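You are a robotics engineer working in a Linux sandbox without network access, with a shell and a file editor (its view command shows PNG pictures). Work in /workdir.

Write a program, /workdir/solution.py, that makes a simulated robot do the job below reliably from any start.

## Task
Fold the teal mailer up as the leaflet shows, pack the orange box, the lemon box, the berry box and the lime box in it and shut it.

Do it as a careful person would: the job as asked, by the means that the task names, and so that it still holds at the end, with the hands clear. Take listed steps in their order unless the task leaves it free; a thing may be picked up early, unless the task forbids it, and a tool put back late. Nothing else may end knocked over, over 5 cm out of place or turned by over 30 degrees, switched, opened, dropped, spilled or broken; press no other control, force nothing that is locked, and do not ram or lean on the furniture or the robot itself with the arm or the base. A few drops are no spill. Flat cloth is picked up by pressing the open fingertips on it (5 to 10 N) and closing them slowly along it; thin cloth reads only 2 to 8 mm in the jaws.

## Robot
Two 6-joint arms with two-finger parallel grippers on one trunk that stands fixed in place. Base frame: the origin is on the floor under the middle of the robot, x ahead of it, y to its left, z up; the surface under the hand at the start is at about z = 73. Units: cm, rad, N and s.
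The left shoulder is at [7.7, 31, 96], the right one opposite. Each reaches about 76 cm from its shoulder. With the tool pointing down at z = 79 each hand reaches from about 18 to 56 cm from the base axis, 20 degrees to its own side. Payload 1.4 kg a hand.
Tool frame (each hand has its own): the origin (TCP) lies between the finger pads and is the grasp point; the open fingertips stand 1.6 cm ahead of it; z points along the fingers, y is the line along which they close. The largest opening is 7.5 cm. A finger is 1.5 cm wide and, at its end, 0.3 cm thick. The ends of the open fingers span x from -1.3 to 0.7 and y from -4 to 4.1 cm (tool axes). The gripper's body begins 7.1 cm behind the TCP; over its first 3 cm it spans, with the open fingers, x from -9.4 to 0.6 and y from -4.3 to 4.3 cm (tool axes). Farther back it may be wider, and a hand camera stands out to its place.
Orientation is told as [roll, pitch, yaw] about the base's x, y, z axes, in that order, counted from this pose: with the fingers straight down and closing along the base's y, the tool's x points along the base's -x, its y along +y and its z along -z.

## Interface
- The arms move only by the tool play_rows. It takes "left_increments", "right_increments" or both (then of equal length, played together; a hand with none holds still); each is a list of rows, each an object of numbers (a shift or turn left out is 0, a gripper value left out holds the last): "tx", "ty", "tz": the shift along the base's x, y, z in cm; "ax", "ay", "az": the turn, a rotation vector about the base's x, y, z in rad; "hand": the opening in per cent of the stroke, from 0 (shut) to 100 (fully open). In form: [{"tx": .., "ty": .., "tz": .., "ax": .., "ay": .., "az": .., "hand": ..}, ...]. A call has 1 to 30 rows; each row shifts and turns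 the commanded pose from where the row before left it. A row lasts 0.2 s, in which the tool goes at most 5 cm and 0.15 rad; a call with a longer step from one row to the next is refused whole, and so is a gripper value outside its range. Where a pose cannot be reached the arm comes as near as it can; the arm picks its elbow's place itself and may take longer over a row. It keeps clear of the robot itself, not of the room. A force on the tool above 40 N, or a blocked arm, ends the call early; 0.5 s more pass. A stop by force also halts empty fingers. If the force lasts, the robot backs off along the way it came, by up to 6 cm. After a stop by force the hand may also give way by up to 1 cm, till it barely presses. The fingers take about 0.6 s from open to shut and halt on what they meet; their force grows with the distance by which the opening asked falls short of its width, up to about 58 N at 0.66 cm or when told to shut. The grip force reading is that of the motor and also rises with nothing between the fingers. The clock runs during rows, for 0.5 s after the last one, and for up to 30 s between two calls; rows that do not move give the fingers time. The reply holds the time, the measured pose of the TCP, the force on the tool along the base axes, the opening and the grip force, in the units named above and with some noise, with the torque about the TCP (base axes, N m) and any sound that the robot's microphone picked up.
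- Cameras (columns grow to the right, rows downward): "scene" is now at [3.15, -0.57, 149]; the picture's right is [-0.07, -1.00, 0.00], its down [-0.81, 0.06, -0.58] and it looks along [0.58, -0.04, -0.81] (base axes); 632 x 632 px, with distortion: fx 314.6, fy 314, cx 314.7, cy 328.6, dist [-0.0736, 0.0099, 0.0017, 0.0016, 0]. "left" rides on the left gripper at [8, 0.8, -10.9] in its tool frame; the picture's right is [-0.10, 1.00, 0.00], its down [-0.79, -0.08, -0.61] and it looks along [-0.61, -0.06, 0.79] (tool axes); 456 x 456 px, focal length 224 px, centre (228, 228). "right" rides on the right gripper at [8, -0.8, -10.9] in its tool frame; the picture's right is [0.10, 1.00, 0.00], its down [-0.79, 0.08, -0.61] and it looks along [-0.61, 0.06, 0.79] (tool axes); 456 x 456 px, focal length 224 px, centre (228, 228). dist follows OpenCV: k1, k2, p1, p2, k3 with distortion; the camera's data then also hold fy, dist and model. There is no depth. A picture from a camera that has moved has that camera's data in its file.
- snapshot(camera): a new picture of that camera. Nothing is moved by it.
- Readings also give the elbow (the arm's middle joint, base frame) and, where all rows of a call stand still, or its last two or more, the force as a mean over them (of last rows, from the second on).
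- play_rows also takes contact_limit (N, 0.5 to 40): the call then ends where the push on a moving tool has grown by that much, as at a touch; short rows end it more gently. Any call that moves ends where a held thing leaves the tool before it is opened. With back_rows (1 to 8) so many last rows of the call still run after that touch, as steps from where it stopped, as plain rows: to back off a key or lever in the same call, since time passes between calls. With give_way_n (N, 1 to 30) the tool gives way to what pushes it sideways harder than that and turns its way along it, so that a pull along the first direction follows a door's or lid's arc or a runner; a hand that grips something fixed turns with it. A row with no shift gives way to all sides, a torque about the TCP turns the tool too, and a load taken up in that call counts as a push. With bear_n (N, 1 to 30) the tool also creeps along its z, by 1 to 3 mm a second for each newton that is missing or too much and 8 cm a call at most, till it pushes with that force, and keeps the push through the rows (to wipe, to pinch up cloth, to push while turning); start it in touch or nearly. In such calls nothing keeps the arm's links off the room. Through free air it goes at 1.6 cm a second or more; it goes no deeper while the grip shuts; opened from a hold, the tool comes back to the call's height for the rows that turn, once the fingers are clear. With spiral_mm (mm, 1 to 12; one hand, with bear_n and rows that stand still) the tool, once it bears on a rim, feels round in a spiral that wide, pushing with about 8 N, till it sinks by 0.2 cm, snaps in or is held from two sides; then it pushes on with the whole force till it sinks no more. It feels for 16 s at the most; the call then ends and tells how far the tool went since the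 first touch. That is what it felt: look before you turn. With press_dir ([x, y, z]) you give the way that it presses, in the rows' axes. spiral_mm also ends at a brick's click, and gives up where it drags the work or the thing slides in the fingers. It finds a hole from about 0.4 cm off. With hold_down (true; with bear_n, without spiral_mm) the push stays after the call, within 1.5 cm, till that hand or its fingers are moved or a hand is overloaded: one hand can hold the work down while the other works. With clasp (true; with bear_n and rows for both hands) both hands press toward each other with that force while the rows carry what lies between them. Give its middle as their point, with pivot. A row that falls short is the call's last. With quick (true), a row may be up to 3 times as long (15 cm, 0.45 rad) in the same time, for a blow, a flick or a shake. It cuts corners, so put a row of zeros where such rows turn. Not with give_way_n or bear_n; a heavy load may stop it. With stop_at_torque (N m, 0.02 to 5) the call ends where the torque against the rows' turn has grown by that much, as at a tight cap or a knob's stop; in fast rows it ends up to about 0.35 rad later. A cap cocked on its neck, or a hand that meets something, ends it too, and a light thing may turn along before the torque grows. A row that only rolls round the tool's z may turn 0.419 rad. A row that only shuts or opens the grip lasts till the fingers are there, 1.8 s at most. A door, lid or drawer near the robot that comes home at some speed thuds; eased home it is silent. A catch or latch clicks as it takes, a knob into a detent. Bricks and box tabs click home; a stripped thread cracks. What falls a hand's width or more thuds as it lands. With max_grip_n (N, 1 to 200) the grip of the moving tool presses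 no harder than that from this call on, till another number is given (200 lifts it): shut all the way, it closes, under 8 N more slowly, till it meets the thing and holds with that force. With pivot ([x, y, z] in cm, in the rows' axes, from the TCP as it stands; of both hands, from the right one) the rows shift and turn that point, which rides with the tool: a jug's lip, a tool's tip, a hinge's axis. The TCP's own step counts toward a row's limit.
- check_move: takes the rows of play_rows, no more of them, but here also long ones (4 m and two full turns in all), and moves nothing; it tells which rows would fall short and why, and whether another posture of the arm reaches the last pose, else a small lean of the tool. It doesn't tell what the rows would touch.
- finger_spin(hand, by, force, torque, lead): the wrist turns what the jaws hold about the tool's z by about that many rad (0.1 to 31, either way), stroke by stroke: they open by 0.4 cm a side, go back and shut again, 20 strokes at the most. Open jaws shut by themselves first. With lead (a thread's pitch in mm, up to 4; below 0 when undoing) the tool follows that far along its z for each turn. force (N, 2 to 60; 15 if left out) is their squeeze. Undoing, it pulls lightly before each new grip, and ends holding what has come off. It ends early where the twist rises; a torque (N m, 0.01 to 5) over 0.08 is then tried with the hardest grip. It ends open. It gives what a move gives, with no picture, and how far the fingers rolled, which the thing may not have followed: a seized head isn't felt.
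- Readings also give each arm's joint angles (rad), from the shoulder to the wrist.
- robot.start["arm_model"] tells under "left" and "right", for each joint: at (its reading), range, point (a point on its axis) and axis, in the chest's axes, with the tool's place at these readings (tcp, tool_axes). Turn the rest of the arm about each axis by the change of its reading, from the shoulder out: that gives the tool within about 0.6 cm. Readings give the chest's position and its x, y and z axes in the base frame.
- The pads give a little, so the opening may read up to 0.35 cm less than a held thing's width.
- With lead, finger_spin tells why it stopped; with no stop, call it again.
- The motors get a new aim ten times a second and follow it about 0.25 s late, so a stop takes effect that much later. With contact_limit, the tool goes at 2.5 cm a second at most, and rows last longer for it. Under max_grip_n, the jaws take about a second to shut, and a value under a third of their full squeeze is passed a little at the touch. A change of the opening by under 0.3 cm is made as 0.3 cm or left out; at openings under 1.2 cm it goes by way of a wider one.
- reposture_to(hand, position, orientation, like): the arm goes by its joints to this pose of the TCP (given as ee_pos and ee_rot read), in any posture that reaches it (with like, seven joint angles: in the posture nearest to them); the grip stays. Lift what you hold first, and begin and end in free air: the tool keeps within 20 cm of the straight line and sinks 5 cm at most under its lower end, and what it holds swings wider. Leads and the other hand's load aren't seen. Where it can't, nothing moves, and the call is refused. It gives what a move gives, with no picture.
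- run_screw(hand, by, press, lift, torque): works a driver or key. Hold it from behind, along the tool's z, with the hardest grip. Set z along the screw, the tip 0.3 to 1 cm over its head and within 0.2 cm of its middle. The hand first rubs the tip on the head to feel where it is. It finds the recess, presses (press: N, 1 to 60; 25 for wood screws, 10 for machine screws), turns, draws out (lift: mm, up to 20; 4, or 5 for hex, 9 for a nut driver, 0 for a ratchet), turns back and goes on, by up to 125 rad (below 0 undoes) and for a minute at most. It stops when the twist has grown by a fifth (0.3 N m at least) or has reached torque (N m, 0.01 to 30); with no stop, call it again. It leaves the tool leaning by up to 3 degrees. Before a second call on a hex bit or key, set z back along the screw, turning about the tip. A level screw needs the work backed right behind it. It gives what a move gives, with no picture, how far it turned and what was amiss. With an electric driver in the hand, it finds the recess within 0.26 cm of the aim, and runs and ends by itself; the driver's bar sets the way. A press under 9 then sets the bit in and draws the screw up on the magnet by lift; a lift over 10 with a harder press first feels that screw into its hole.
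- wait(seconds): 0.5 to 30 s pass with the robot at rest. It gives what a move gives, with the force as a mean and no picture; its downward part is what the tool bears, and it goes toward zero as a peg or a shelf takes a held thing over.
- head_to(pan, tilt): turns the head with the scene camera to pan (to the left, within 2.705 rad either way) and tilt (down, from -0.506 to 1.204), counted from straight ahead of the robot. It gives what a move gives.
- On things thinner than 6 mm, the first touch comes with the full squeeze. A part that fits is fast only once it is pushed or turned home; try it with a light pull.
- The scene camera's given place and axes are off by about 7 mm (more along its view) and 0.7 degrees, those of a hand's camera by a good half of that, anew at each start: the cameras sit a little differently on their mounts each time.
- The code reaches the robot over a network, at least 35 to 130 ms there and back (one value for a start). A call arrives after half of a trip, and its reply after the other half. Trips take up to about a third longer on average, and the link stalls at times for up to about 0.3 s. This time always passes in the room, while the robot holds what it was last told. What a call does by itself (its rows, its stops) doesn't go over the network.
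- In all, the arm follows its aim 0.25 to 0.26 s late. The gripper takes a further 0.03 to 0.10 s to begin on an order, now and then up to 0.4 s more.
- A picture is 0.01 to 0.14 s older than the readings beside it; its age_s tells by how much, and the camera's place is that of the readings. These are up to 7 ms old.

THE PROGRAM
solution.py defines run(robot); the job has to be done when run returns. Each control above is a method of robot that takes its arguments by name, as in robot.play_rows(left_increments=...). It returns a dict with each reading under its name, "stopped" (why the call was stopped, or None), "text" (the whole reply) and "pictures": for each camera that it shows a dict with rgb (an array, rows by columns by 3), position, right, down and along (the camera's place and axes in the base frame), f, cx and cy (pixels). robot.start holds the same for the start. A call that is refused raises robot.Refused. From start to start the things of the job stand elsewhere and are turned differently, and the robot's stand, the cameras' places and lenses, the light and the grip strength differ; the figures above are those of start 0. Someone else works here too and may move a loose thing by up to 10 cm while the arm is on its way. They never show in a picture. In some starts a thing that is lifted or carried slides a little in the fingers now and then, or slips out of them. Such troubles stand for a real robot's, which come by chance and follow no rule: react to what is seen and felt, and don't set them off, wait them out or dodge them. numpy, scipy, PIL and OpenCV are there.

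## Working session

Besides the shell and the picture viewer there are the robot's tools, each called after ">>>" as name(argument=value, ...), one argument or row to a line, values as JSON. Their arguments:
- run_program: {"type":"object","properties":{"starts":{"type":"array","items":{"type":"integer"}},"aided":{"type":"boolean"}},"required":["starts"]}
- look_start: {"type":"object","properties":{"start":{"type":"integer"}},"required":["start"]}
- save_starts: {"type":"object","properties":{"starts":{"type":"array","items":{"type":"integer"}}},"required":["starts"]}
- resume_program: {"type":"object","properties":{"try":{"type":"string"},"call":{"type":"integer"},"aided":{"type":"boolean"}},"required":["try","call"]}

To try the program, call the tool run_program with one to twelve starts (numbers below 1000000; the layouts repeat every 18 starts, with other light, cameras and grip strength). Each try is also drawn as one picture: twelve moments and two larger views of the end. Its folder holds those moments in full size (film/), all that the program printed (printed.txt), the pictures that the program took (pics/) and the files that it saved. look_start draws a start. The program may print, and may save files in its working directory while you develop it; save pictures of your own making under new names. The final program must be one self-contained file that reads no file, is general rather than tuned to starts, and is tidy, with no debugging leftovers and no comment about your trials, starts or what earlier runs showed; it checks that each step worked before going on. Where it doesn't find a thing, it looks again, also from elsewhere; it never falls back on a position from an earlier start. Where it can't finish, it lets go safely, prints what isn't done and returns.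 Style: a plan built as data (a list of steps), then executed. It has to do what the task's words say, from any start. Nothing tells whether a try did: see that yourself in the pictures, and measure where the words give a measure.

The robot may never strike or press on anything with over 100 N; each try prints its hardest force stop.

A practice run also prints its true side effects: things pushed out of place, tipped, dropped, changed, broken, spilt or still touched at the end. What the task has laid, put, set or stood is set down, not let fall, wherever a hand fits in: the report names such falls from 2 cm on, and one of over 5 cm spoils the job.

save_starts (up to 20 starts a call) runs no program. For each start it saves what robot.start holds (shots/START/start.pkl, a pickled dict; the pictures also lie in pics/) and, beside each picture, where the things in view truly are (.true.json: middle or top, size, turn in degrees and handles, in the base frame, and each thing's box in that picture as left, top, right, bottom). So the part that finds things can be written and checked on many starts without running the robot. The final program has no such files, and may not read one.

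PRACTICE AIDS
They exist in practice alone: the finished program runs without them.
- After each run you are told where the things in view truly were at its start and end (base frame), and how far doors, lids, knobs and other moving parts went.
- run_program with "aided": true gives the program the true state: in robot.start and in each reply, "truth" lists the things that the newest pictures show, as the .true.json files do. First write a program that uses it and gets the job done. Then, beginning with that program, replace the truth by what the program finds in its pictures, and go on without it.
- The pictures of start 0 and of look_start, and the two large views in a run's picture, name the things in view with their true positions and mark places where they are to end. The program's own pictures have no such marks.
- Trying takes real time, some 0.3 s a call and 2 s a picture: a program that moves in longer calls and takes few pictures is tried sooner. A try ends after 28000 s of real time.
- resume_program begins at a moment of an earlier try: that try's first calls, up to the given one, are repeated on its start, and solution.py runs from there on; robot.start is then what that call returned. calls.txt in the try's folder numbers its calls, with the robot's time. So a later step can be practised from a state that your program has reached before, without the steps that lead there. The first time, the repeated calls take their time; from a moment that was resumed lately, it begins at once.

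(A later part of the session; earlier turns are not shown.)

```bash
cd /workdir; cat src/g_plan.py src/d_watch.py; for s in 49 54 57; do echo ==== $s; grep -n -i -A12 "roll\|side wall\|side flap" runs/162_start$s/log.txt | head -70 | cut -c1-260; done
```

```text
# ---------------------------------------------------------------- the plan

class Job(Packer):
    def let_go(self):
        """Set down what is carried, open the jaws and take the hands away."""
        rig = self.rig
        if self.carrying and rig.arms[self.carrying].opening > 1:
            rig.lower(self.carrying)
        for side in sorted(SIDES, key=lambda side: side == self.holder):
            if side in self.touching or rig.arms[side].pose.tip[2] < TABLE_Z + 12:
                rig.free(side)
        for side in SIDES:
            rig.aim_anew(side)
        self.touching.clear()
        self.carrying = self.holder = None


# action: a method of Job and its arguments; done: a test of the job and the number of tries made;
# expected: the crease angles that the action should leave, None if it leaves the mailer alone;
# needs: steps that must be done before each try; then: what to look at after each try, besides the mailer.
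Step = namedtuple("Step", "title action done expected needs tries then", defaults=(None, (), 4, ()))


def at_least(limits, ease):
    """A test that creases stand at these angles or beyond; it asks a little less after each further try."""
    return lambda job, tried: all(job.mailer[name] >= low - ease * max(tried - 1, 0) for name, low in limits.items())


def survey(count):
    return Step("survey the table", (Job.survey,), lambda job, _: len(job.sightings) >= count)


def slide(place, slack=1.3):
    def done(job, tried):
        return offset(job.mailer, job.table.places[place]) < slack + tried / 10 or job.packed and job.mailer["lid"] > 20

    return Step("slide the mailer to its place", (Job.slide, place), done, {}, (CLEAR,), 14)


def fold(title, action, limits, expected, needs=(), tries=4, ease=2):
    return Step(title, action, at_least(limits, ease), expected, needs, tries)


CLEAR = Step("move the boxes aside", (Job.park,), lambda job, _: not job.in_the_way(), {}, (), 12, (Job.find_boxes,))
ROW = Step("close up the packed boxes", (Job.close_row,), lambda job, tried: tried > 2 or not job.stray(), {}, (), 4, (Job.look_inside,))
WALLS = Step("set the walls upright", (Job.right_walls,),
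             lambda job, tried: job.latched or tried and at_least({"front": 80, "back": 79}, 2)(job, tried), {"front": 86, "back": 84})
LOWER = fold("lower the lid", (Job.lower_lid,), {"lid": 33}, {"lid": 38, "left wing": 88, "right wing": 88}, (slide("upright"),))


def ears(side, slack=0):
    names = [f"{side} {wall} ear" for wall in ("front", "back")]
    stand = at_least(dict.fromkeys(names, EAR_STANDS - slack), 2)
    return Step(f"fold the {side} ears in", (Job.crease_ears, side),
                lambda job, tried: job.mailer[f"{side} outer"] > 20 or stand(job, tried),
                dict.fromkeys(names, 88) | {"front": 85, "back": 85}, (slide("upright"),))


def side_wall(side):
    inner, rim, outer = (f"{side} {part}" for part in ("inner", "rim", "outer"))
    lift = Step(f"lift the {side} side's edge", (Job.lift_edge, [side], inner, (13.5 * SIDES[side], -0.3), 90 - 90 * SIDES[side], 5.08, 32, 39),
                lambda job, _: inner in job.lifted or job.mailer[inner] + job.mailer[rim] + 2 * job.mailer[outer] > 11,
                {inner: 8, rim: 8}, (), 8)
    return Step(f"roll the {side} side over and latch it", (Job.latch_side, side),
                lambda job, _: side in job.latched,
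                {outer: 90, rim: 90, inner: 90}, (slide("upright"), ears(side, 8), lift, WALLS), 5)


PLAN = [
    survey(1),
    slide("first"),
    survey(2),
    CLEAR,
    fold("lift the front wall's edge", (Job.lift_edge, ["right"], "front", (3, -HALF_V), -90, 5.0),
         {"front": 15}, {"front": 18}, (slide("first", 2),), 10, 0.5),
    fold("lift the right wing's edge", (Job.lift_edge, ["right", "left"], "right wing", (LID_U, 15.8), 0, 4.12),
         {"right wing": 15}, {"right wing": 18}, (slide("flat", 2),), 10, 0.5),
    fold("raise the back wall", (Job.raise_back,), {"back": 52}, {"back": 85, "lid": 0, "right wing": 18}, (slide("flat", 2),)),
    slide("upright"),
    fold("crease the back wall", (Job.crease_back,), {"back": 76}, {"back": 85, "lid": 0}, (slide("upright"),)),
    fold("crease the front wall", (Job.crease_front,), {"front": 82}, {"front": 85}, (slide("upright"),)),
    ears("right"),
    ears("left"),
    Step("flatten the right wing", (Job.flatten_wing,), lambda job, _: job.mailer["right wing"] < 11, {"right wing": 3, "back": 84},
         (slide("upright"),)),
    side_wall("right"),
    side_wall("left"),
    *(Step(f"pack the {name} box", (Job.pack, name), lambda job, _, name=name: name in job.packed, {},
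           (slide("upright"), ROW, CLEAR), 6, (Job.look_inside, Job.find_boxes)) for name in BOXES),
    ROW,
    *(fold(f"fold the {side} wing in", (Job.crease_wing, side), {f"{side} wing": 78}, {f"{side} wing": 88, "lid": 0},
           (slide("upright"),)) for side in SIDES),
    fold("crease the tuck flap", (Job.crease_tuck,), {"tuck": 60}, {"tuck": 72, "lid": -10}, (slide("upright"),)),
    LOWER,
    fold("lead the tuck flap in", (Job.tuck_in,), {"lid": 70, "tuck": 75}, {"lid": 91, "tuck": 88}, (LOWER,)),
    fold("press the lid shut", (Job.press_lid,), {"lid": 87}, {"lid": 91, "tuck": 88}, ease=1),
]


def carry_out(job, step):
    """Do a step, and what it needs, until it is seen to be done."""
    for attempt in itertools.count():
        if step.done(job, attempt):
            return
        if attempt == step.tries:
            raise Trouble(f"could not {step.title}")
        for need in step.needs:
            carry_out(job, need)
        action, *arguments = step.action
        more = {}
        try:
            more = action(job, *arguments) or {}
        except (Trouble, job.rig.robot.Refused) as trouble:
            print(f"{step.title}: {trouble}")
            job.let_go()
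        if step.expected is not None:
            job.see(step.expected | more)
        for look in step.then:
            look(job)


def run(robot):
    job = Job(robot)
    for number, step in enumerate(PLAN):
        try:
            carry_out(job, step)
        except (Trouble, robot.Refused) as trouble:
            print(f"Stopped: {trouble}. Not done: {'; '.join(step.title for step in PLAN[number:])}.")
            break
    with suppress(Trouble, robot.Refused):
        job.rest(*SIDES)


# ---------------------------------------------------------------- keeping track of things

CENTRE = np.array([0.0, 6.0, 0.15])     # middle of the flat blank's upper face
SURVEY = [((0, 0, 17), (-90, 0, 0, 0)), ((10, 0, 12), (30, 20, 0, 0)), ((6, -2, 11), (-120, 0, 25, 180))]
FREE_GRIP = 30


def stands(mailer, side):
    """Whether a side wall stays up by itself, which it does only with its tabs in their slots."""
    return mailer[f"{side} outer"] > 76


class Watcher:
    """Knows where the mailer, the boxes and the table are, and where the hands wait."""

    def __init__(self, robot):
        self.rig = Rig(robot)
        self.mailer = self.table = self.scene = self.holder = None
        self.boxes, self.sightings = {}, []
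        self.touching, self.lifted, self.rubbed, self.clicked, self.latched = set(), set(), set(), set(), set()

    def wait_at(self, poses):
        arms = self.rig.arms
        paths = {side: [pose] for side, pose in poses.items()
                 if arms[side].goal.rows_to(pose, 1) > 1 or arms[side].opening < STROKE - 0.5}
        if paths:
            self.rig.move_both(paths, max_grip_n=FREE_GRIP)
        for side in poses:
            if not arms[side].aim_known:
                self.rig.aim_anew(side)

    def rest(self, *sides):
        """Take hands out of the scene camera's view of the table."""
        self.wait_at({side: Pose([27, -41 * SIDES[side], 99], tool_axes(-135 * SIDES[side]), opening=STROKE, pace=None)
                      for side in sides})

    def lookout(self, side):
        """The pose from which a hand's camera sees the mailer end on."""
        return Stance(self.table.places["upright"], side, -15, 35).at([20, -3, 16], opening=STROKE, pace=None)

    def look_out(self, *sides):
        self.wait_at({side: self.lookout(side) for side in sides})

    def survey(self):
        """Look at the flat blank from all round, and calibrate the arms and cameras on it."""
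        rig = self.rig
        rig.take(rig.robot.head_to(pan=0, tilt=1.0))
        self.rest(*SIDES)
        self.scene = rig.look("scene")
        self.mailer, share = find_blank(self.scene)
        if share < 0.5:
            raise Trouble("the flat mailer does not show")
        x, y, _ = self.mailer.place(CENTRE)
        middle, views = Mailer({"x": np.clip(x - 6, 35, 41), "y": np.clip(y, -8, 8), "yaw": -90}), [self.scene]
        for side, arm in rig.arms.items():
            poses = [Stance(middle, side, *stance).at(point, opening=STROKE, pace=None) for point, stance in SURVEY]
            for pose in poses + ([self.lookout(side)] if self.table else []):
                if arm.solve(pose) is not None:
                    rig.move(side, pose)
                    views.append(rig.look(side))
            self.rest(side)
        self.confirm()
        self.mailer, _ = calibrate(rig, self.sightings + [[self.mailer, *views]])
        self.sightings.append([self.mailer, *views])
        self.boxes = find_boxes(self.scene)
        self.table = self.table or Table(self.scene, self.mailer, self.boxes)

    def confirm(self):
        """Make sure that the mailer still lies where it was last seen."""
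        teal = cv2.erode(np.uint8(self.scene.cyan > TEAL), np.ones((3, 3))) & self.scene.cover(self.mailer)
        if (teal & (self.rig.look("scene").yellow > WOOD)).sum() > 0.05 * teal.sum():
            raise Trouble("the mailer has moved")

    def see(self, expected):
        """Find the mailer anew, knowing which creases have been worked on and what they should have come to."""
        self.look_out(*SIDES)
        views = [self.rig.look(camera) for camera in ("scene", *SIDES)]
        fixed = [f"{side} {part}" for side in self.latched for part in ("outer", "rim", "inner", "front ear", "back ear")]
        fixed += ["front", "back"] * (len(self.latched) == 2)
        self.scene, self.mailer = views[0], fit_mailer(views, self.mailer, expected, dict.fromkeys(fixed, 90.0))
        standing = {side for side in SIDES if stands(self.mailer, side)}
        self.mailer = self.mailer.but({f"{side} {part}": 90.0 for side in standing for part in ("rim", "inner")})
        self.latched = standing & self.clicked
==== 49
==== 54
88:FAILED 13 could not roll the right side over and latch it
==== 57
87:FAILED 13 could not roll the right side over and latch it
```

```bash
cd /workdir; for s in 49 54 57 53 58; do echo ==== $s; grep -n "^" runs/162_start$s/log.txt | sed -n '30,100p' | cut -c1-230 | grep -v "^[0-9]*:  *err" | head -48; done
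```

```text
==== 49
30:     -> lfe=2 x=29.5 y=1.1 yaw=-87 ERR 
31:[c198 t354] lift_edge right wing
32:  o7.47 z-0.32 a0  o6.78 z-0.31 a0  o6.50 z-0.40 a15  o6.12 z-0.38 a28  o4.15 z-0.79 a11  o7.50 z0.28 a11     -> rw=14 ERR 
33:[c215 t382] slide flat
34:     -> x=32.3 y=2.3 yaw=-90 ERR 
35:[c228 t400] lift_edge right wing
36:  o7.47 z-0.30 a11  o6.33 z-0.25 a12  o5.80 z-0.42 a24  o5.22 z-0.45 a31  o4.88 z-0.51 a39  o7.50 z0.18 a20     -> rw=24 ERR rw+4
37:== 6 c246
38:[c246 t431] raise_back
39:     -> back=87 lid=-1 lbe=-4 rw=23 x=32.5 yaw=-87 ERR 
40:== 7 c279
41:[c279 t505] slide upright
42:     -> back=80 lbe=-1 rfe=5 rbe=3 rr=2 ri=2 x=42.1 y=1.8 yaw=-90 ERR rfe+4 rbe+4
43:== 8 c290
44:== 9 c290
45:[c290 t524] crease_front
46:     -> front=94 lbe=1 rfe=-2 rr=0 ri=0 rw=21 yaw=-88 ERR lfe+12 rfe+7 rbe+4
47:== 10 c311
48:[c311 t568] crease_ears right
49:     -> front=79 back=76 tuck=4 lfe=-4 lbe=-1 rfe=90 rbe=94 rw=24 x=42.8 ERR lfe+6 rbe+7
50:== 11 c340
51:[c340 t648] slide upright
52:     -> tuck=1 lfe=-8 lbe=-3 lw=-2 rbe=91 rw=21 x=41.7 y=2.1 yaw=-90 ERR rbe+4
53:[c353 t668] crease_ears left
54:     -> front=82 back=75 tuck=-1 lfe=94 lbe=87 lw=-4 rw=19 ERR lfe+6 rbe+4
55:== 12 c382
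56:[c382 t746] flatten_wing
57:     -> back=85 lid=0 tuck=-3 lbe=91 rr=3 ri=3 rw=-3 ERR lfe+6 rbe+5
58:== 13 c402
59:[c402 t781] lift_edge right inner
60:  o7.45 z-0.30 a0  o6.85 z-0.25 a-0  o6.80 z-0.41 a7  o6.47 z-0.35 a13  o5.88 z-0.40 a23  o7.50 z-0.06 a9     -> tuck=-5 rbe=93 rr=7 ri=7 ERR lfe+5 lbe+6 rr+6
61:[c420 t814] right_walls
62:     -> front=94 back=86 lfe=84 rfe=86 ERR rr+6
63:[c450 t866] latch_side right
64:     -> front=64 back=56 lid=-1 tuck=-20 lfe=68 lr=0 li=1 lw=-20 rfe=85 rbe=90 ro=93 rr=3 ri=3 rw=-22 x=43.9 y=4.5 ERR lfe-20 lbe+6 lw-21 rfe-12 ro+5 ri-7 x+0.8 yaw+2.9
65:[c510 t964] slide upright
66:     -> front=62 tuck=-11 lfe=94 lbe=88 lw=-4 rfe=83 rbe=94 ro=90 rr=87 ri=87 rw=-9 x=41.4 y=2.0 yaw=-92 ERR lfe+6 rfe-14 rr+86 ri+77 rw-9
67:[c523 t980] right_walls
68:     -> front=78 back=70 lbe=86 lw=-7 ro=92 rr=91 ri=91 rw=-3 ERR lfe+6 lw-7 rfe-14 ro+7 rr+90 ri+81 rw-6
69:[c551 t1032] right_walls
70:     -> front=78 back=71 lbe=87 rbe=82 rr=86 ri=86 ERR lfe+5 lw-7 rfe-13 rbe-14 ro+6 rr+85 ri+76 rw-5
71:[c578 t1084] right_walls
72:     -> front=76 back=71 lw=-5 ro=89 ERR lw-5 rfe-12 rbe-14 ro+5 rr+86 ri+77 rw-4
73:[c606 t1135] right_walls
74:     -> front=76 back=71 lw=-7 rfe=80 ERR lw-7 rfe-17 rbe-14 ro+6 rr+86 ri+78 rw-5 x+0.3
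75:FAILED 13 could not set the walls upright
==== 54
30:[c176 t336] raise_back
31:     STOP 188 stopped in row 15 (left hand): the force on the tool passed  ([41.23, -8.1, 82.06], [-2.5, 0.2, -0.2], 0.0)
32:     !! c189 a move was cut short: stopped in row 15 (left hand): the for 
33:     -> back=36 lid=0 tuck=5 lfe=2 lw=4 rbe=2 rw=25 x=33.4 y=-0.7 yaw=-98 ERR lw+4 yaw-1.1
34:[c197 t375] slide flat
35:     -> tuck=2 rr=2 ri=1 x=34.4 y=-0.6 yaw=-95 ERR 
36:[c210 t394] raise_back
37:     -> back=82 lid=4 lw=0 rw=23 ERR rbe+4
38:== 7 c244
39:[c244 t470] slide upright
40:     -> back=75 lid=6 tuck=-2 lw=2 ro=1 rw=25 x=41.8 y=-1.2 yaw=-91 ERR rbe+5
41:== 8 c256
42:[c256 t488] crease_back
43:     -> front=15 back=81 lid=6 lw=1 rbe=2 rw=29 ERR rw+7
44:== 9 c277
45:[c277 t536] crease_front
46:     -> front=17 lbe=-0 ERR rw+8
47:[c298 t583] crease_front
48:     -> front=92 tuck=1 lbe=2 lw=2 rfe=4 rw=22 ERR lfe+9 rfe+12
49:== 10 c318
50:[c318 t630] crease_ears right
51:     -> front=78 back=72 lfe=-6 lr=-3 rfe=88 rbe=83 ERR 
52:== 11 c344
53:[c344 t707] crease_ears left
54:     -> front=79 back=68 tuck=-0 lfe=93 lbe=88 lr=-4 ERR 
55:== 12 c373
56:[c373 t787] flatten_wing
57:     -> back=83 tuck=3 rbe=85 rw=-0 ERR lr-4
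58:== 13 c395
59:[c395 t825] lift_edge right inner
60:  o7.44 z-0.59 a0  o6.28 z-0.61 a-1  o6.08 z-0.74 a8  o6.00 z-0.68 a14     left-tool 407 stopped in row 4 (right hand):
61:     !! c407 a move was cut short: stopped in row 4 (right hand): the hel 
62:     -> front=77 back=81 rfe=90 rr=2 ri=2 y=-1.2 yaw=-93 ERR 
63:[c414 t857] right_walls
64:     -> front=93 back=82 rfe=92 rbe=82 ERR 
65:[c442 t909] latch_side right
66:     -> front=89 back=80 rfe=86 ro=9 rr=12 ri=12 ERR ro+9 rr+12 ri-29
67:[c496 t1004] slide upright
68:     -> front=93 tuck=5 rfe=88 x=42.1 y=-0.9 yaw=-90 ERR ro+9 rr+12 ri-29 yaw-1.3
69:[c512 t1026] right_walls
70:     -> front=93 back=82 tuck=3 lfe=88 lbe=88 rfe=90 rw=1 ERR ro+9 rr+12 ri-29
71:[c539 t1076] latch_side right
72:     -> lid=1 tuck=7 lfe=94 lbe=87 lw=3 ro=8 rr=13 ri=12 ERR lfe+4 ro+8 rr+13 ri-29
73:[c595 t1172] right_walls
74:     -> front=93 back=83 tuck=5 lw=1 rfe=87 ERR lfe+4 ro+8 rr+13 ri-29
75:[c625 t1226] latch_side right
76:     -> tuck=3 rfe=90 ro=8 rr=15 ri=13 ERR lfe+4 ro+8 rr+15 ri-30
77:[c684 t1325] right_walls
==== 57
30:== 5 c192
31:[c192 t344] slide flat
32:     -> front=17 rfe=1 ro=0 rr=-0 x=35.7 y=1.9 yaw=-88 ERR 
33:[c205 t366] lift_edge right wing
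34:  o7.45 z-0.45 a0  o6.80 z-0.49 a0  o6.50 z-0.70 a14  o3.88 z-0.91 a6  o7.49 z-0.19 a6     -> rbe=4 rr=1 ri=1 rw=8 ERR 
35:[c221 t393] lift_edge right wing
36:  o7.49 z-0.49 a6  o6.57 z-0.52 a6  o6.08 z-0.70 a17  o5.43 z-0.70 a26  o4.79 z-0.82 a35  o7.45 z0.34 a16     -> front=19 rw=19 ERR 
37:== 6 c239
38:[c239 t427] raise_back
39:     -> back=88 lid=-2 tuck=3 lr=2 li=2 rfe=2 rbe=-1 rw=18 x=35.9 yaw=-84 ERR 
40:== 7 c271
41:[c271 t503] slide upright
42:     -> front=15 back=83 lfe=2 lbe=3 rr=-1 ri=-1 x=41.6 y=1.9 yaw=-89 ERR lbe+4
43:== 8 c283
44:== 9 c283
45:[c283 t523] crease_front
46:     -> front=86 lfe=-2 ERR lfe+5 lbe+4 rfe+9
47:== 10 c303
48:[c303 t568] crease_ears right
49:     -> front=80 back=75 lfe=-7 rfe=90 rbe=85 ERR 
50:== 11 c332
51:[c332 t649] crease_ears left
52:     -> front=80 back=78 lfe=94 lbe=84 rfe=92 rbe=93 ERR 
53:== 12 c362
54:[c362 t732] flatten_wing
55:     -> back=86 rfe=90 rw=-1 ERR 
56:== 13 c384
57:[c384 t770] lift_edge right inner
58:  o7.45 z-0.27 a0  o7.07 z-0.35 a-0  o6.76 z-0.48 a9  o4.98 z-0.71 a-1  o3.91 z-1.04 a-1  o7.49 z0.06 a-1     -> front=83 rbe=89 rr=-1 ri=-1 rw=-3 y=1.3 ERR 
59:[c399 t797] right_walls
60:     -> front=90 back=86 rfe=93 rbe=91 ERR 
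61:[c428 t850] latch_side right
62:     STOP 469 stopped in row 7 (right hand): the arm was blocked; the comm ([42.56, -6.2, 75.86], [0.3, 1.4, -0.4], 0.08)
63:     -> front=88 back=75 lid=-9 lbe=80 lw=-4 rbe=71 ro=0 rr=19 ri=15 rw=-5 x=42.5 ERR lw-5 rr+19 ri-18 rw-6
64:[c480 t947] right_walls
65:     STOP 491 stopped in row 14 (left hand): the force on the tool passed  ([48.1, -5.5, 79.11], [-2.2, -0.1, -0.4], 0.0)
66:     !! c492 a move was cut short: stopped in row 14 (left hand): the for 
67:     -> front=91 back=92 tuck=2 lfe=92 rbe=67 x=41.7 yaw=-92 ERR lw-5 rbe-4 rr+19 ri-18 rw-6
68:[c500 t981] latch_side right
69:     STOP 543 stopped in row 7 (right hand): the arm was blocked; the comm ([41.38, -6.24, 75.55], [0.3, -0.2, 0.0], 0.15)
70:     -> back=89 lid=-8 tuck=-2 lfe=90 rfe=81 rbe=72 ro=3 rr=22 ri=18 ERR lw-5 rfe-5 rr+23 ri-23 rw-6
71:[c562 t1083] right_walls
72:     -> front=88 back=91 tuck=1 rw=-4 ERR lw-5 rfe-5 rr+23 ri-23 rw-5
73:[c588 t1134] latch_side right
74:     -> front=79 lbe=83 rfe=57 rbe=89 ro=3 rr=27 ri=22 ERR lw-7 rr+27 ri-22 rw-5
75:[c642 t1231] crease_ears right
76:     -> front=80 back=89 tuck=6 lfe=93 lbe=85 lw=-3 rfe=82 rbe=84 ro=-1 rr=26 ri=21 ERR ro-6 rr+26 ri-17 rw-5
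77:[c662 t1282] right_walls
==== 53
30:  o7.48 z-0.58 a0  o6.51 z-0.49 a0  o6.24 z-0.74 a14  o4.64 z-0.99 a8  o3.61 z-1.29 a8  o7.50 z-0.17 a8     -> rw=9 ERR 
31:[c212 t392] lift_edge right wing
32:  o7.50 z-0.57 a8  o6.51 z-0.52 a8  o6.03 z-0.78 a20  o5.40 z-0.77 a29  o4.75 z-0.89 a40  o7.50 z0.03 a19     -> lfe=2 lbe=1 rw=21 ERR 
33:== 6 c230
34:[c230 t425] raise_back
35:     -> back=87 lid=1 tuck=2 rbe=2 rw=23 yaw=-85 ERR 
36:== 7 c262
37:[c262 t500] slide upright
38:     -> back=82 tuck=0 lfe=4 lbe=3 lw=-2 x=41.6 y=-5.2 yaw=-88 ERR lbe+4
39:== 8 c274
40:== 9 c274
41:[c274 t520] crease_front
42:     -> front=88 lfe=-12 rfe=-0 rw=19 x=42.0 yaw=-86 ERR lbe+4 rfe+10
43:== 10 c295
44:[c295 t565] crease_ears right
45:     -> front=81 back=73 lfe=-10 rfe=91 rbe=91 rw=24 ERR 
46:== 11 c324
47:[c324 t644] crease_ears left
48:     -> front=78 back=76 tuck=2 lfe=87 lbe=88 lw=0 rbe=87 ERR 
49:== 12 c351
50:[c351 t723] flatten_wing
51:     -> back=86 lbe=91 rbe=88 rw=1 ERR 
52:== 13 c372
53:[c372 t759] lift_edge right inner
54:  o7.46 z-0.43 a0  o7.06 z-0.51 a0  o6.99 z-0.70 a7  o6.68 z-0.66 a14  o6.03 z-0.65 a25  o7.50 z0.10 a10     -> tuck=0 lfe=88 lw=2 rr=7 ri=7 ERR rr+5
55:[c388 t790] right_walls
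56:     -> front=89 back=87 rbe=87 rw=-1 ERR rr+5
57:[c416 t842] latch_side right
58:     STOP 444 stopped in row 7 (right hand): the arm was blocked; the comm ([43.18, -12.43, 76.61], [-0.2, -0.6, 0.5], 0.63)
59:     heard 444 click
60:     -> front=93 lid=2 lfe=83 rfe=93 rbe=93 ro=84 rr=89 ri=89 ERR ro-5
61:== 14 c455
62:[c455 t910] lift_edge left inner
63:  o7.50 z-0.53 a0  o6.24 z-0.51 a0  o6.19 z-0.61 a8  o5.86 z-0.59 a14     left-tool 467 stopped in row 4 (left hand): 
64:     !! c467 a move was cut short: stopped in row 4 (left hand): the held 
65:     -> lbe=84 lr=3 li=3 lw=-1 rfe=90 rbe=90 ro=90 y=-6.2 yaw=-85 ERR lfe-5
66:[c474 t942] latch_side left
67:     -> back=91 lid=1 tuck=4 lfe=85 lo=12 lr=6 li=6 ERR lo+12 lr+6 li-27
68:[c528 t1036] slide upright
69:     -> front=94 lbe=79 x=41.7 y=-5.0 yaw=-90 ERR lbe-5 lo+12 lr+6 li-27
70:[c544 t1057] latch_side left
71:     STOP 584 stopped in row 7 (left hand): the arm was blocked; the comma ([41.79, 3.04, 75.09], [0.2, -0.2, 1.1], 0.21)
72:     -> lbe=85 lo=6 lr=48 li=48 rw=4 x=42.2 ERR lr+39 li-41 yaw+1.1
73:[c595 t1148] latch_side left
74:     STOP 617 stopped in row 7 (left hand): the arm was blocked; the comma ([42.47, 3.22, 75.44], [1.3, -0.6, 0.4], 0.19)
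75:     -> tuck=4 lfe=84 lo=5 lr=50 li=50 ERR lr+42 li-38
76:[c650 t1240] latch_side left
77:     STOP 677 stopped in row 7 (left hand): the arm was blocked; the comma ([42.44, 3.33, 75.06], [0.8, -0.3, 0.9], 0.21)
==== 58
30:== 7 c193
31:[c193 t365] slide upright
32:     -> back=82 lid=-1 tuck=3 lbe=0 rfe=2 rw=23 x=41.1 y=1.5 yaw=-88 ERR 
33:== 8 c205
34:== 9 c205
35:[c205 t383] crease_front
36:     -> front=86 lfe=-4 lbe=-2 rfe=4 ERR lfe+5 rfe+13
37:== 10 c226
38:[c226 t428] crease_ears right
39:     -> front=88 back=78 lfe=-8 rfe=12 rbe=84 x=42.0 yaw=-86 ERR 
40:[c253 t505] slide upright
41:     -> front=92 lfe=0 x=41.6 y=2.2 yaw=-90 ERR lfe+9
42:[c266 t525] crease_ears right
43:     -> front=81 back=78 lfe=-9 rfe=94 rbe=82 ERR 
44:== 11 c283
45:[c283 t574] crease_ears left
46:     -> front=82 back=75 tuck=5 lfe=94 lbe=88 ERR lfe+4
47:== 12 c312
48:[c312 t653] flatten_wing
49:     -> back=86 tuck=3 rbe=85 rw=-1 ERR 
50:== 13 c333
51:[c333 t690] lift_edge right inner
52:  o7.47 z-0.41 a0  o6.55 z-0.39 a1  o6.47 z-0.56 a10  o6.15 z-0.45 a17  o5.10 z-0.62 a6     left-tool 347 stopped in row 1 (right hand):
53:  o7.45 z0.08 a6     -> front=80 back=84 lid=0 tuck=-1 lbe=90 rfe=92 rr=4 ri=4 ERR lbe+7
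54:[c354 t725] right_walls
55:     -> front=89 back=86 lid=-2 tuck=2 lbe=87 rfe=94 ERR 
56:[c382 t776] latch_side right
57:     STOP 432 stopped in row 3 (right hand): the force on the tool passed  ([38.86, -6.98, 74.37], [0.0, 0.1, 0.0], 0.0)
58:     -> front=60 back=57 lid=1 tuck=-21 lfe=90 li=2 lw=-22 rfe=81 rbe=80 ro=86 rr=61 ri=59 rw=-22 x=42.8 y=3.7 ERR lbe+5 lw-22 rfe-19 ro-6 rr+51 ri+51 rw-22 x+0.7 yaw+3.9
59:[c443 t875] slide upright
60:     -> back=53 lid=3 tuck=-29 lfe=94 lw=-10 rfe=93 rbe=93 rr=90 ri=90 rw=-9 x=41.2 y=2.0 yaw=-93 ERR lfe+4 lbe+5 rfe-7 ro-4 rr+79 ri+82 rw-10
61:[c456 t891] right_walls
62:     -> front=78 back=68 tuck=-16 lw=-8 ERR lfe+4 lw-8 rfe-7 rr+79 ri+82 rw-8
63:[c486 t944] right_walls
64:     -> front=78 back=69 tuck=-13 lw=-6 rw=-4 ERR lfe+4 lw-6 rfe-7 rr+80 ri+82 rw-7
65:[c513 t995] right_walls
66:     -> front=78 back=68 tuck=-9 lw=-4 ro=85 rw=-1 ERR lfe+4 lw-4 rfe-7 rbe-5 rr+79 ri+82
67:[c541 t1048] right_walls
68:     -> front=78 back=69 tuck=-7 lbe=89 ERR lw-4 rfe-7 rbe-5 rr+79 ri+82 rw-5
69:FAILED 13 could not set the walls upright
```

```bash
cd /workdir; grep -A4 "lift_edge .* inner" runs/156_start50/log.txt | cut -c1-250 | head -30; echo; for r in runs/152_start* runs/156_start* runs/162_start*; do grep -A3 "lift_edge .* inner" $r/log.txt | grep -v "^--" | tr '\n' ' ' | sed 's/\[c[0-9]* t[0-9]*\] lift_edge/\nLIFT/g' | sed 's/\[c[0-9]* t.*//' | sed -E 's/z-?[0-9.]+ //g; s/ +/ /g' | sed -E 's/ (front|back|lid|tuck|lfe|lbe|rfe|rbe|lw|rw|x|y|yaw)[=+-][-0-9.]+//g' | sed "s|^LIFT|${r#runs/}|" | cut -c1-200; done | grep -v '^$'
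```

```text
[c310 t657] lift_edge right inner
  o7.48 z-0.32 a0  o7.10 z-0.29 a-0  o7.05 z-0.46 a7  o6.76 z-0.38 a14  o5.89 z-0.48 a20  o7.48 z0.32 a9     -> front=84 rr=6 ri=6 rw=-2 ERR rr+4
[c328 t689] right_walls
     -> front=89 back=86 tuck=5 ERR rr+4
[c356 t739] latch_side right
--
[c392 t804] lift_edge left inner
  o7.48 z-0.22 a1  o6.53 z-0.28 a0  o6.47 z-0.55 a8  o6.18 z-0.28 a16  o5.02 z-0.53 a32  o7.48 z0.26 a12     -> tuck=1 lr=0 li=-1 lw=-1 rbe=90 ro=90 rr=90 ri=90 y=0.9 ERR lo+5 li-13
[c410 t838] lift_edge left inner
  o7.48 z-0.22 a12  o6.73 z-0.28 a12  o6.47 z-0.50 a27  o6.09 z-0.35 a37  o4.70 z-0.57 a46  o7.51 z0.26 a19     -> lfe=90 lr=5 li=4 y=0.4 ERR lo+5 lr+5 li-15
[c428 t871] latch_side left
     STOP 453 stopped in row 7 (left hand): the arm was blocked; the comma ([41.42, 9.43, 74.32], [0.3, -1.2, 0.5], 0.61)
     STOP 476 stopped in row 5 (left hand): the force on the tool passed i ([40.99, 9.66, 73.92], [1.1, -0.4, -0.3], 0.61)

152_start30 right inner o7.49 a0 o7.12 a0 o7.07 a7 o6.80 a15 o6.44 a27 o7.50 a13 -> rr=8 ri=8 ERR rr+7 ri-5 
152_start30 left inner o7.49 a0 o6.42 a0 o4.08 a-1 o7.49 a-1 -> lr=-2 li=-2 ro=90 rr=90 ri=90 ERR 
152_start30 left inner o7.47 a-1 o6.57 a-0 o6.52 a8 o6.25 a15 o5.24 a22 left-tool 489 stopped in row 1 (left hand): o7.49 a4 -> lr=0 li=0 ERR 
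152_start30 left inner o7.49 a4 o6.50 a4 o6.42 a14 o6.16 a22 o5.13 a27 o7.50 a13 -> lr=3 li=3 ERR li-11 
152_start36 right inner o7.46 a-0 o6.55 a0 o6.50 a7 o6.37 a13 o6.19 a23 o7.49 a11 -> lr=-0 li=-0 rr=6 ri=6 ERR rr+5 ri-5 
152_start36 left inner o7.46 a0 o6.76 a0 o6.50 a9 o6.14 a16 o5.02 a31 o7.46 a15 -> lr=9 li=9 ro=90 ERR lr+8 li-6 
152_start37 right inner o7.49 a0 o6.54 a-1 o6.30 a8 o4.27 a-1 o7.49 a-1 -> rr=-1 ri=-1 ERR 
152_start37 right inner o7.47 a-1 o7.02 a-0 o6.77 a9 o6.40 a15 o5.38 a23 o7.47 a12 -> rr=6 ri=7 ERR rr+6 ri-6 
152_start37 left inner o7.49 a0 o6.43 a0 o4.66 a-0 o7.50 a-0 -> lr=-1 li=0 ERR 
152_start37 left inner o7.49 a-0 o6.53 a-0 o6.46 a9 o6.14 a14 o5.06 a30 o7.50 a11 -> lr=5 li=5 ERR lr+4 li-6 
152_start38 right inner o7.46 a0 o6.82 a-0 o6.77 a6 o6.48 a14 o6.12 a23 o7.49 a10 -> rr=6 ri=6 ERR rr+5 ri-4 
152_start38 left inner o7.49 a0 o6.60 a0 o6.55 a9 o6.22 a15 o5.52 a26 o7.46 a12 -> lr=8 li=8 ERR lr+8 
152_start38 left inner o7.49 a9 o6.41 a9 o6.17 a20 o5.83 a27 o5.28 a33 o7.49 a16 -> lr=11 li=11 ERR lr+10 li-5 
152_start39 right inner o7.49 a0 o7.11 a-0 o7.07 a7 o6.76 a14 left-tool 406 stopped in row 4 (right hand): !! c406 a move was cut short: stopped in row 4 (right hand): the hel -> rr=1 ri=1 ERR 
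152_start39 right inner o7.49 a1 o7.14 a1 o6.90 a10 o6.78 a16 o6.04 a26 o7.50 a12 -> rr=6 ri=6 ERR rr+5 ri-6 
152_start39 left inner o7.49 a0 o6.67 a1 o6.59 a10 o6.23 a16 o5.09 a21 left-tool 507 stopped in row 1 (left hand): o7.50 a4 -> lr=3 li=3 ro=90 ERR 
152_start39 left inner o7.49 a4 o6.63 a4 o6.57 a12 o6.29 a19 o5.22 a24 o7.50 a11 -> lr=6 li=6 ERR lr+5 li-6 
152_start40 right inner o7.50 a0 o6.32 a-1 o6.27 a8 o5.97 a14 o3.83 a-1 o7.50 a-1 -> rr=-2 ri=-1 ERR 
152_start40 right inner o7.48 a-1 o6.43 a-1 o6.38 a8 o6.07 a15 left-tool 354 stopped in row 4 (right hand): !! c354 a move was cut short: stopped in row 4 (right hand): the hel -> rr=4 ri=4 ERR rr+5 r
152_start40 right inner o7.50 a8 o6.39 a9 o6.32 a18 o6.02 a28 o5.34 a36 o7.45 a17 -> rr=8 ri=8 ERR rr+7 ri-9 
152_start40 left inner o7.50 a0 o6.89 a0 o6.82 a8 o6.54 a16 left-tool 459 stopped in row 4 (left hand): !! c459 a move was cut short: stopped in row 4 (left hand): the held -> lr=7 li=6 ro=90 rr=90 ri
152_start41 right inner o7.45 a0 o6.80 a-0 o6.77 a7 o6.46 a14 o6.08 a24 o7.49 a10 -> rr=7 ri=7 ERR rr+6 
152_start41 left inner o7.51 a0 o6.71 a0 o6.66 a9 o6.32 a15 left-tool 417 stopped in row 4 (left hand): !! c417 a move was cut short: stopped in row 4 (left hand): the held -> lr=2 li=2 ro=90 ERR 
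152_start41 left inner o7.49 a1 o6.84 a1 o6.79 a9 o6.50 a16 o5.44 a22 o7.51 a9 -> lr=5 li=5 ERR 
152_start41 left inner o7.49 a9 o6.61 a9 o6.53 a18 o6.23 a27 o5.44 a33 o7.49 a15 -> lr=8 li=8 ERR lr+7 li-7 
152_start43 right inner o7.49 a0 o6.88 a0 o6.64 a9 o6.54 a15 o4.19 a7 o7.46 a7 -> rr=3 ri=3 ERR ri-4 
152_start43 right inner o7.46 a7 o6.82 a8 o6.74 a17 o6.03 a26 o5.65 a35 o7.50 a17 -> rr=8 ri=8 ERR rr+7 ri-9 
152_start43 left inner o7.47 a0 o6.45 a0 o6.21 a9 o6.14 a15 o5.02 a25 o7.50 a12 -> lr=5 li=5 ro=90 rr=90 ri=90 ERR lr+6 li-7 
152_start44 right inner o7.47 a0 o6.99 a-0 o6.96 a7 o6.63 a14 o6.44 a26 o7.50 a12 -> lr=-2 li=-1 rr=8 ri=8 ERR rr+6 ri-4 
152_start44 left inner o7.47 a0 o6.71 a0 o6.45 a10 o6.33 a17 o5.26 a21 o7.50 a10 -> lr=6 li=6 ro=90 rr=90 ri=90 ERR lr+4 li-5 
156_start42 right inner o7.47 a0 o6.90 a0 o6.83 a8 o6.23 a15 o5.60 a24 o7.47 a10 -> lr=1 li=1 rr=1 ri=1 ERR ri-10 
156_start42 right inner o7.47 a8 o7.09 a9 o6.76 a21 o5.90 a30 o5.07 a37 o7.50 a20 -> rr=7 ri=7 ERR rr+6 ri-14 
156_start42 left inner o7.42 a0 o6.96 a0 o6.68 a10 o6.33 a15 o5.13 a23 o7.46 a12 -> lr=5 li=5 ro=90 rr=90 ri=90 ERR lr+5 li-8 
156_start42 left inner o7.45 a12 o6.73 a13 o6.41 a25 o6.04 a34 o5.19 a39 o7.47 a19 -> lr=10 li=10 ERR lr+9 li-9 
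156_start45 right inner o7.49 a0 o6.79 a0 o6.71 a9 o6.28 a16 o5.69 a28 o7.49 a13 -> rr=5 ri=6 ERR ri-7 
156_start45 left inner o7.45 a0 o6.12 a-1 o4.72 a0 o7.49 a0 -> lr=-1 li=-1 ro=90 rr=90 ri=90 ERR 
156_start45 left inner o7.49 a0 o6.71 a0 o6.47 a9 o6.40 a15 o5.30 a23 o7.49 a11 -> lr=4 li=4 ERR lr+5 li-7 
156_start46 right inner o7.48 a0 o6.86 a1 o6.80 a9 o6.49 a17 left-tool 400 stopped in row 4 (right hand): !! c400 a move was cut short: stopped in row 4 (right hand): the hel -> rr=5 ri=6 ERR 
156_start46 right inner o7.48 a8 o6.73 a8 o6.45 a18 o6.07 a27 o5.72 a32 o7.46 a15 -> rr=8 ri=8 ERR rr+7 ri-7 
156_start46 left inner o7.48 a0 o6.80 a0 o6.73 a9 o6.05 a16 o4.97 a28 o7.46 a10 -> lr=7 li=7 ro=90 ERR lr+8 
156_start50 right inner o7.48 a0 o7.10 a-0 o7.05 a7 o6.76 a14 o5.89 a20 o7.48 a9 -> rr=6 ri=6 ERR rr+4 
156_start50 left inner o7.48 a1 o6.53 a0 o6.47 a8 o6.18 a16 o5.02 a32 o7.48 a12 -> lr=0 li=-1 ro=90 rr=90 ri=90 ERR lo+5 li-13 
156_start50 left inner o7.48 a12 o6.73 a12 o6.47 a27 o6.09 a37 o4.70 a46 o7.51 a19 -> lr=5 li=4 ERR lo+5 lr+5 li-15 
156_start51 right inner o7.50 a0 o6.79 a1 o4.68 a-0 o7.47 a-0 -> rr=-2 ri=-2 ERR 
156_start51 right inner o7.47 a-0 o6.63 a-0 o6.60 a8 o6.29 a15 o4.00 a5 o7.50 a5 -> rr=3 ri=3 ERR 
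156_start51 right inner o7.50 a5 o6.42 a6 o6.39 a14 o6.11 a22 o5.55 a31 o7.50 a15 -> rr=7 ri=7 ERR rr+7 ri-8 
156_start51 left inner o7.47 a0 o6.73 a0 o6.67 a8 o6.35 a15 left-tool 508 stopped in row 4 (left hand): !! c508 a move was cut short: stopped in row 4 (left hand): the held -> lr=-1 li=-1 ro=90 rr=90 
156_start51 left inner o7.47 a1 o6.82 a1 o6.76 a11 o6.42 a17 left-tool 527 stopped in row 4 (left hand): !! c527 a move was cut short: stopped in row 4 (left hand): the held -> lr=2 li=2 ERR 
156_start51 left inner o7.47 a6 o6.70 a6 o6.63 a15 o6.29 a23 o5.15 a28 o7.50 a12 -> lr=6 li=6 ERR lr+5 li-7 
156_start52 right inner o7.47 a0 o6.70 a-0 o6.64 a8 o6.30 a15 o5.40 a25 o7.50 a11 -> lo=3 rr=4 ri=4 ERR rr+6 ri-6 
156_start52 right inner o7.49 a11 o6.84 a11 o6.53 a23 o6.16 a32 o5.55 a39 o7.50 a19 -> rr=11 ri=11 ERR rr+9 ri-9 
156_start52 left inner o7.47 a0 o6.74 a0 o6.52 a9 o6.15 a16 left-tool 413 stopped in row 4 (left hand): !! c413 a move was cut short: stopped in row 4 (left hand): the held -> lr=1 li=1 ro=90 ERR li-7
156_start52 left inner o7.50 a8 o6.80 a8 o6.72 a19 o6.39 a29 o5.26 a34 o7.50 a16 -> lr=5 li=6 ERR lr+5 li-10 
162_start29 right inner o7.49 a0 o6.76 a-0 o6.69 a8 o6.31 a15 o4.07 a6 o7.45 a6 -> rr=4 ri=5 ERR 
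162_start29 left inner o7.49 a0 o6.50 a0 o6.46 a6 o6.12 a13 o5.17 a20 o7.49 a10 -> lr=3 li=4 ro=90 rr=90 ERR lr+4 li-6 
162_start31 right inner o7.46 a0 o6.79 a0 o6.73 a8 o6.41 a15 o5.33 a25 o7.46 a11 -> rr=5 ri=6 ERR rr+4 ri-5 
162_start47 right inner o7.49 a0 o6.91 a0 o6.84 a8 o6.55 a15 o6.34 a30 o7.49 a14 -> rr=8 ri=9 ERR rr+7 ri-6 
162_start47 left inner o7.49 a0 o6.80 a0 o6.77 a8 o6.44 a16 o5.40 a23 o7.49 a10 -> lr=5 li=5 ro=90 ERR lr+4 li-4 
162_start49 right inner o7.45 a0 o6.85 a-0 o6.80 a7 o6.47 a13 o5.88 a23 o7.50 a9 -> rr=7 ri=7 ERR rr+6 
162_start53 right inner o7.46 a0 o7.06 a0 o6.99 a7 o6.68 a14 o6.03 a25 o7.50 a10 -> rr=7 ri=7 ERR rr+5 
162_start53 left inner o7.50 a0 o6.24 a0 o6.19 a8 o5.86 a14 left-tool 467 stopped in row 4 (left hand): !! c467 a move was cut short: stopped in row 4 (left hand): the held -> lr=3 li=3 ro=90 ERR 
162_start54 right inner o7.44 a0 o6.28 a-1 o6.08 a8 o6.00 a14 left-tool 407 stopped in row 4 (right hand): !! c407 a move was cut short: stopped in row 4 (right hand): the hel -> rr=2 ri=2 ERR 
162_start55 right inner o7.48 a0 o6.87 a1 o6.77 a10 o6.43 a17 o5.24 a7 o7.51 a7 -> rr=-3 ri=1 ERR ro+6 rr-4 ri-6 
162_start55 left inner o7.45 a0 o6.19 a1 o5.78 a10 o5.75 a16 left-tool 433 stopped in row 4 (left hand): !! c433 a move was cut short: stopped in row 4 (left hand): the held -> lr=6 li=6 ro=90 rr=90 r
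162_start56 right inner o7.45 a0 o7.02 a-0 o6.98 a6 o6.67 a13 o5.97 a24 o7.49 a9 -> rr=5 ri=5 ERR rr+4 ri-4 
162_start57 right inner o7.45 a0 o7.07 a-0 o6.76 a9 o4.98 a-1 o3.91 a-1 o7.49 a-1 -> rr=-1 ri=-1 ERR 
162_start58 right inner o7.47 a0 o6.55 a1 o6.47 a10 o6.15 a17 o5.10 a6 left-tool 347 stopped in row 1 (right hand): o7.45 a6 -> rr=4 ri=4 ERR 
```

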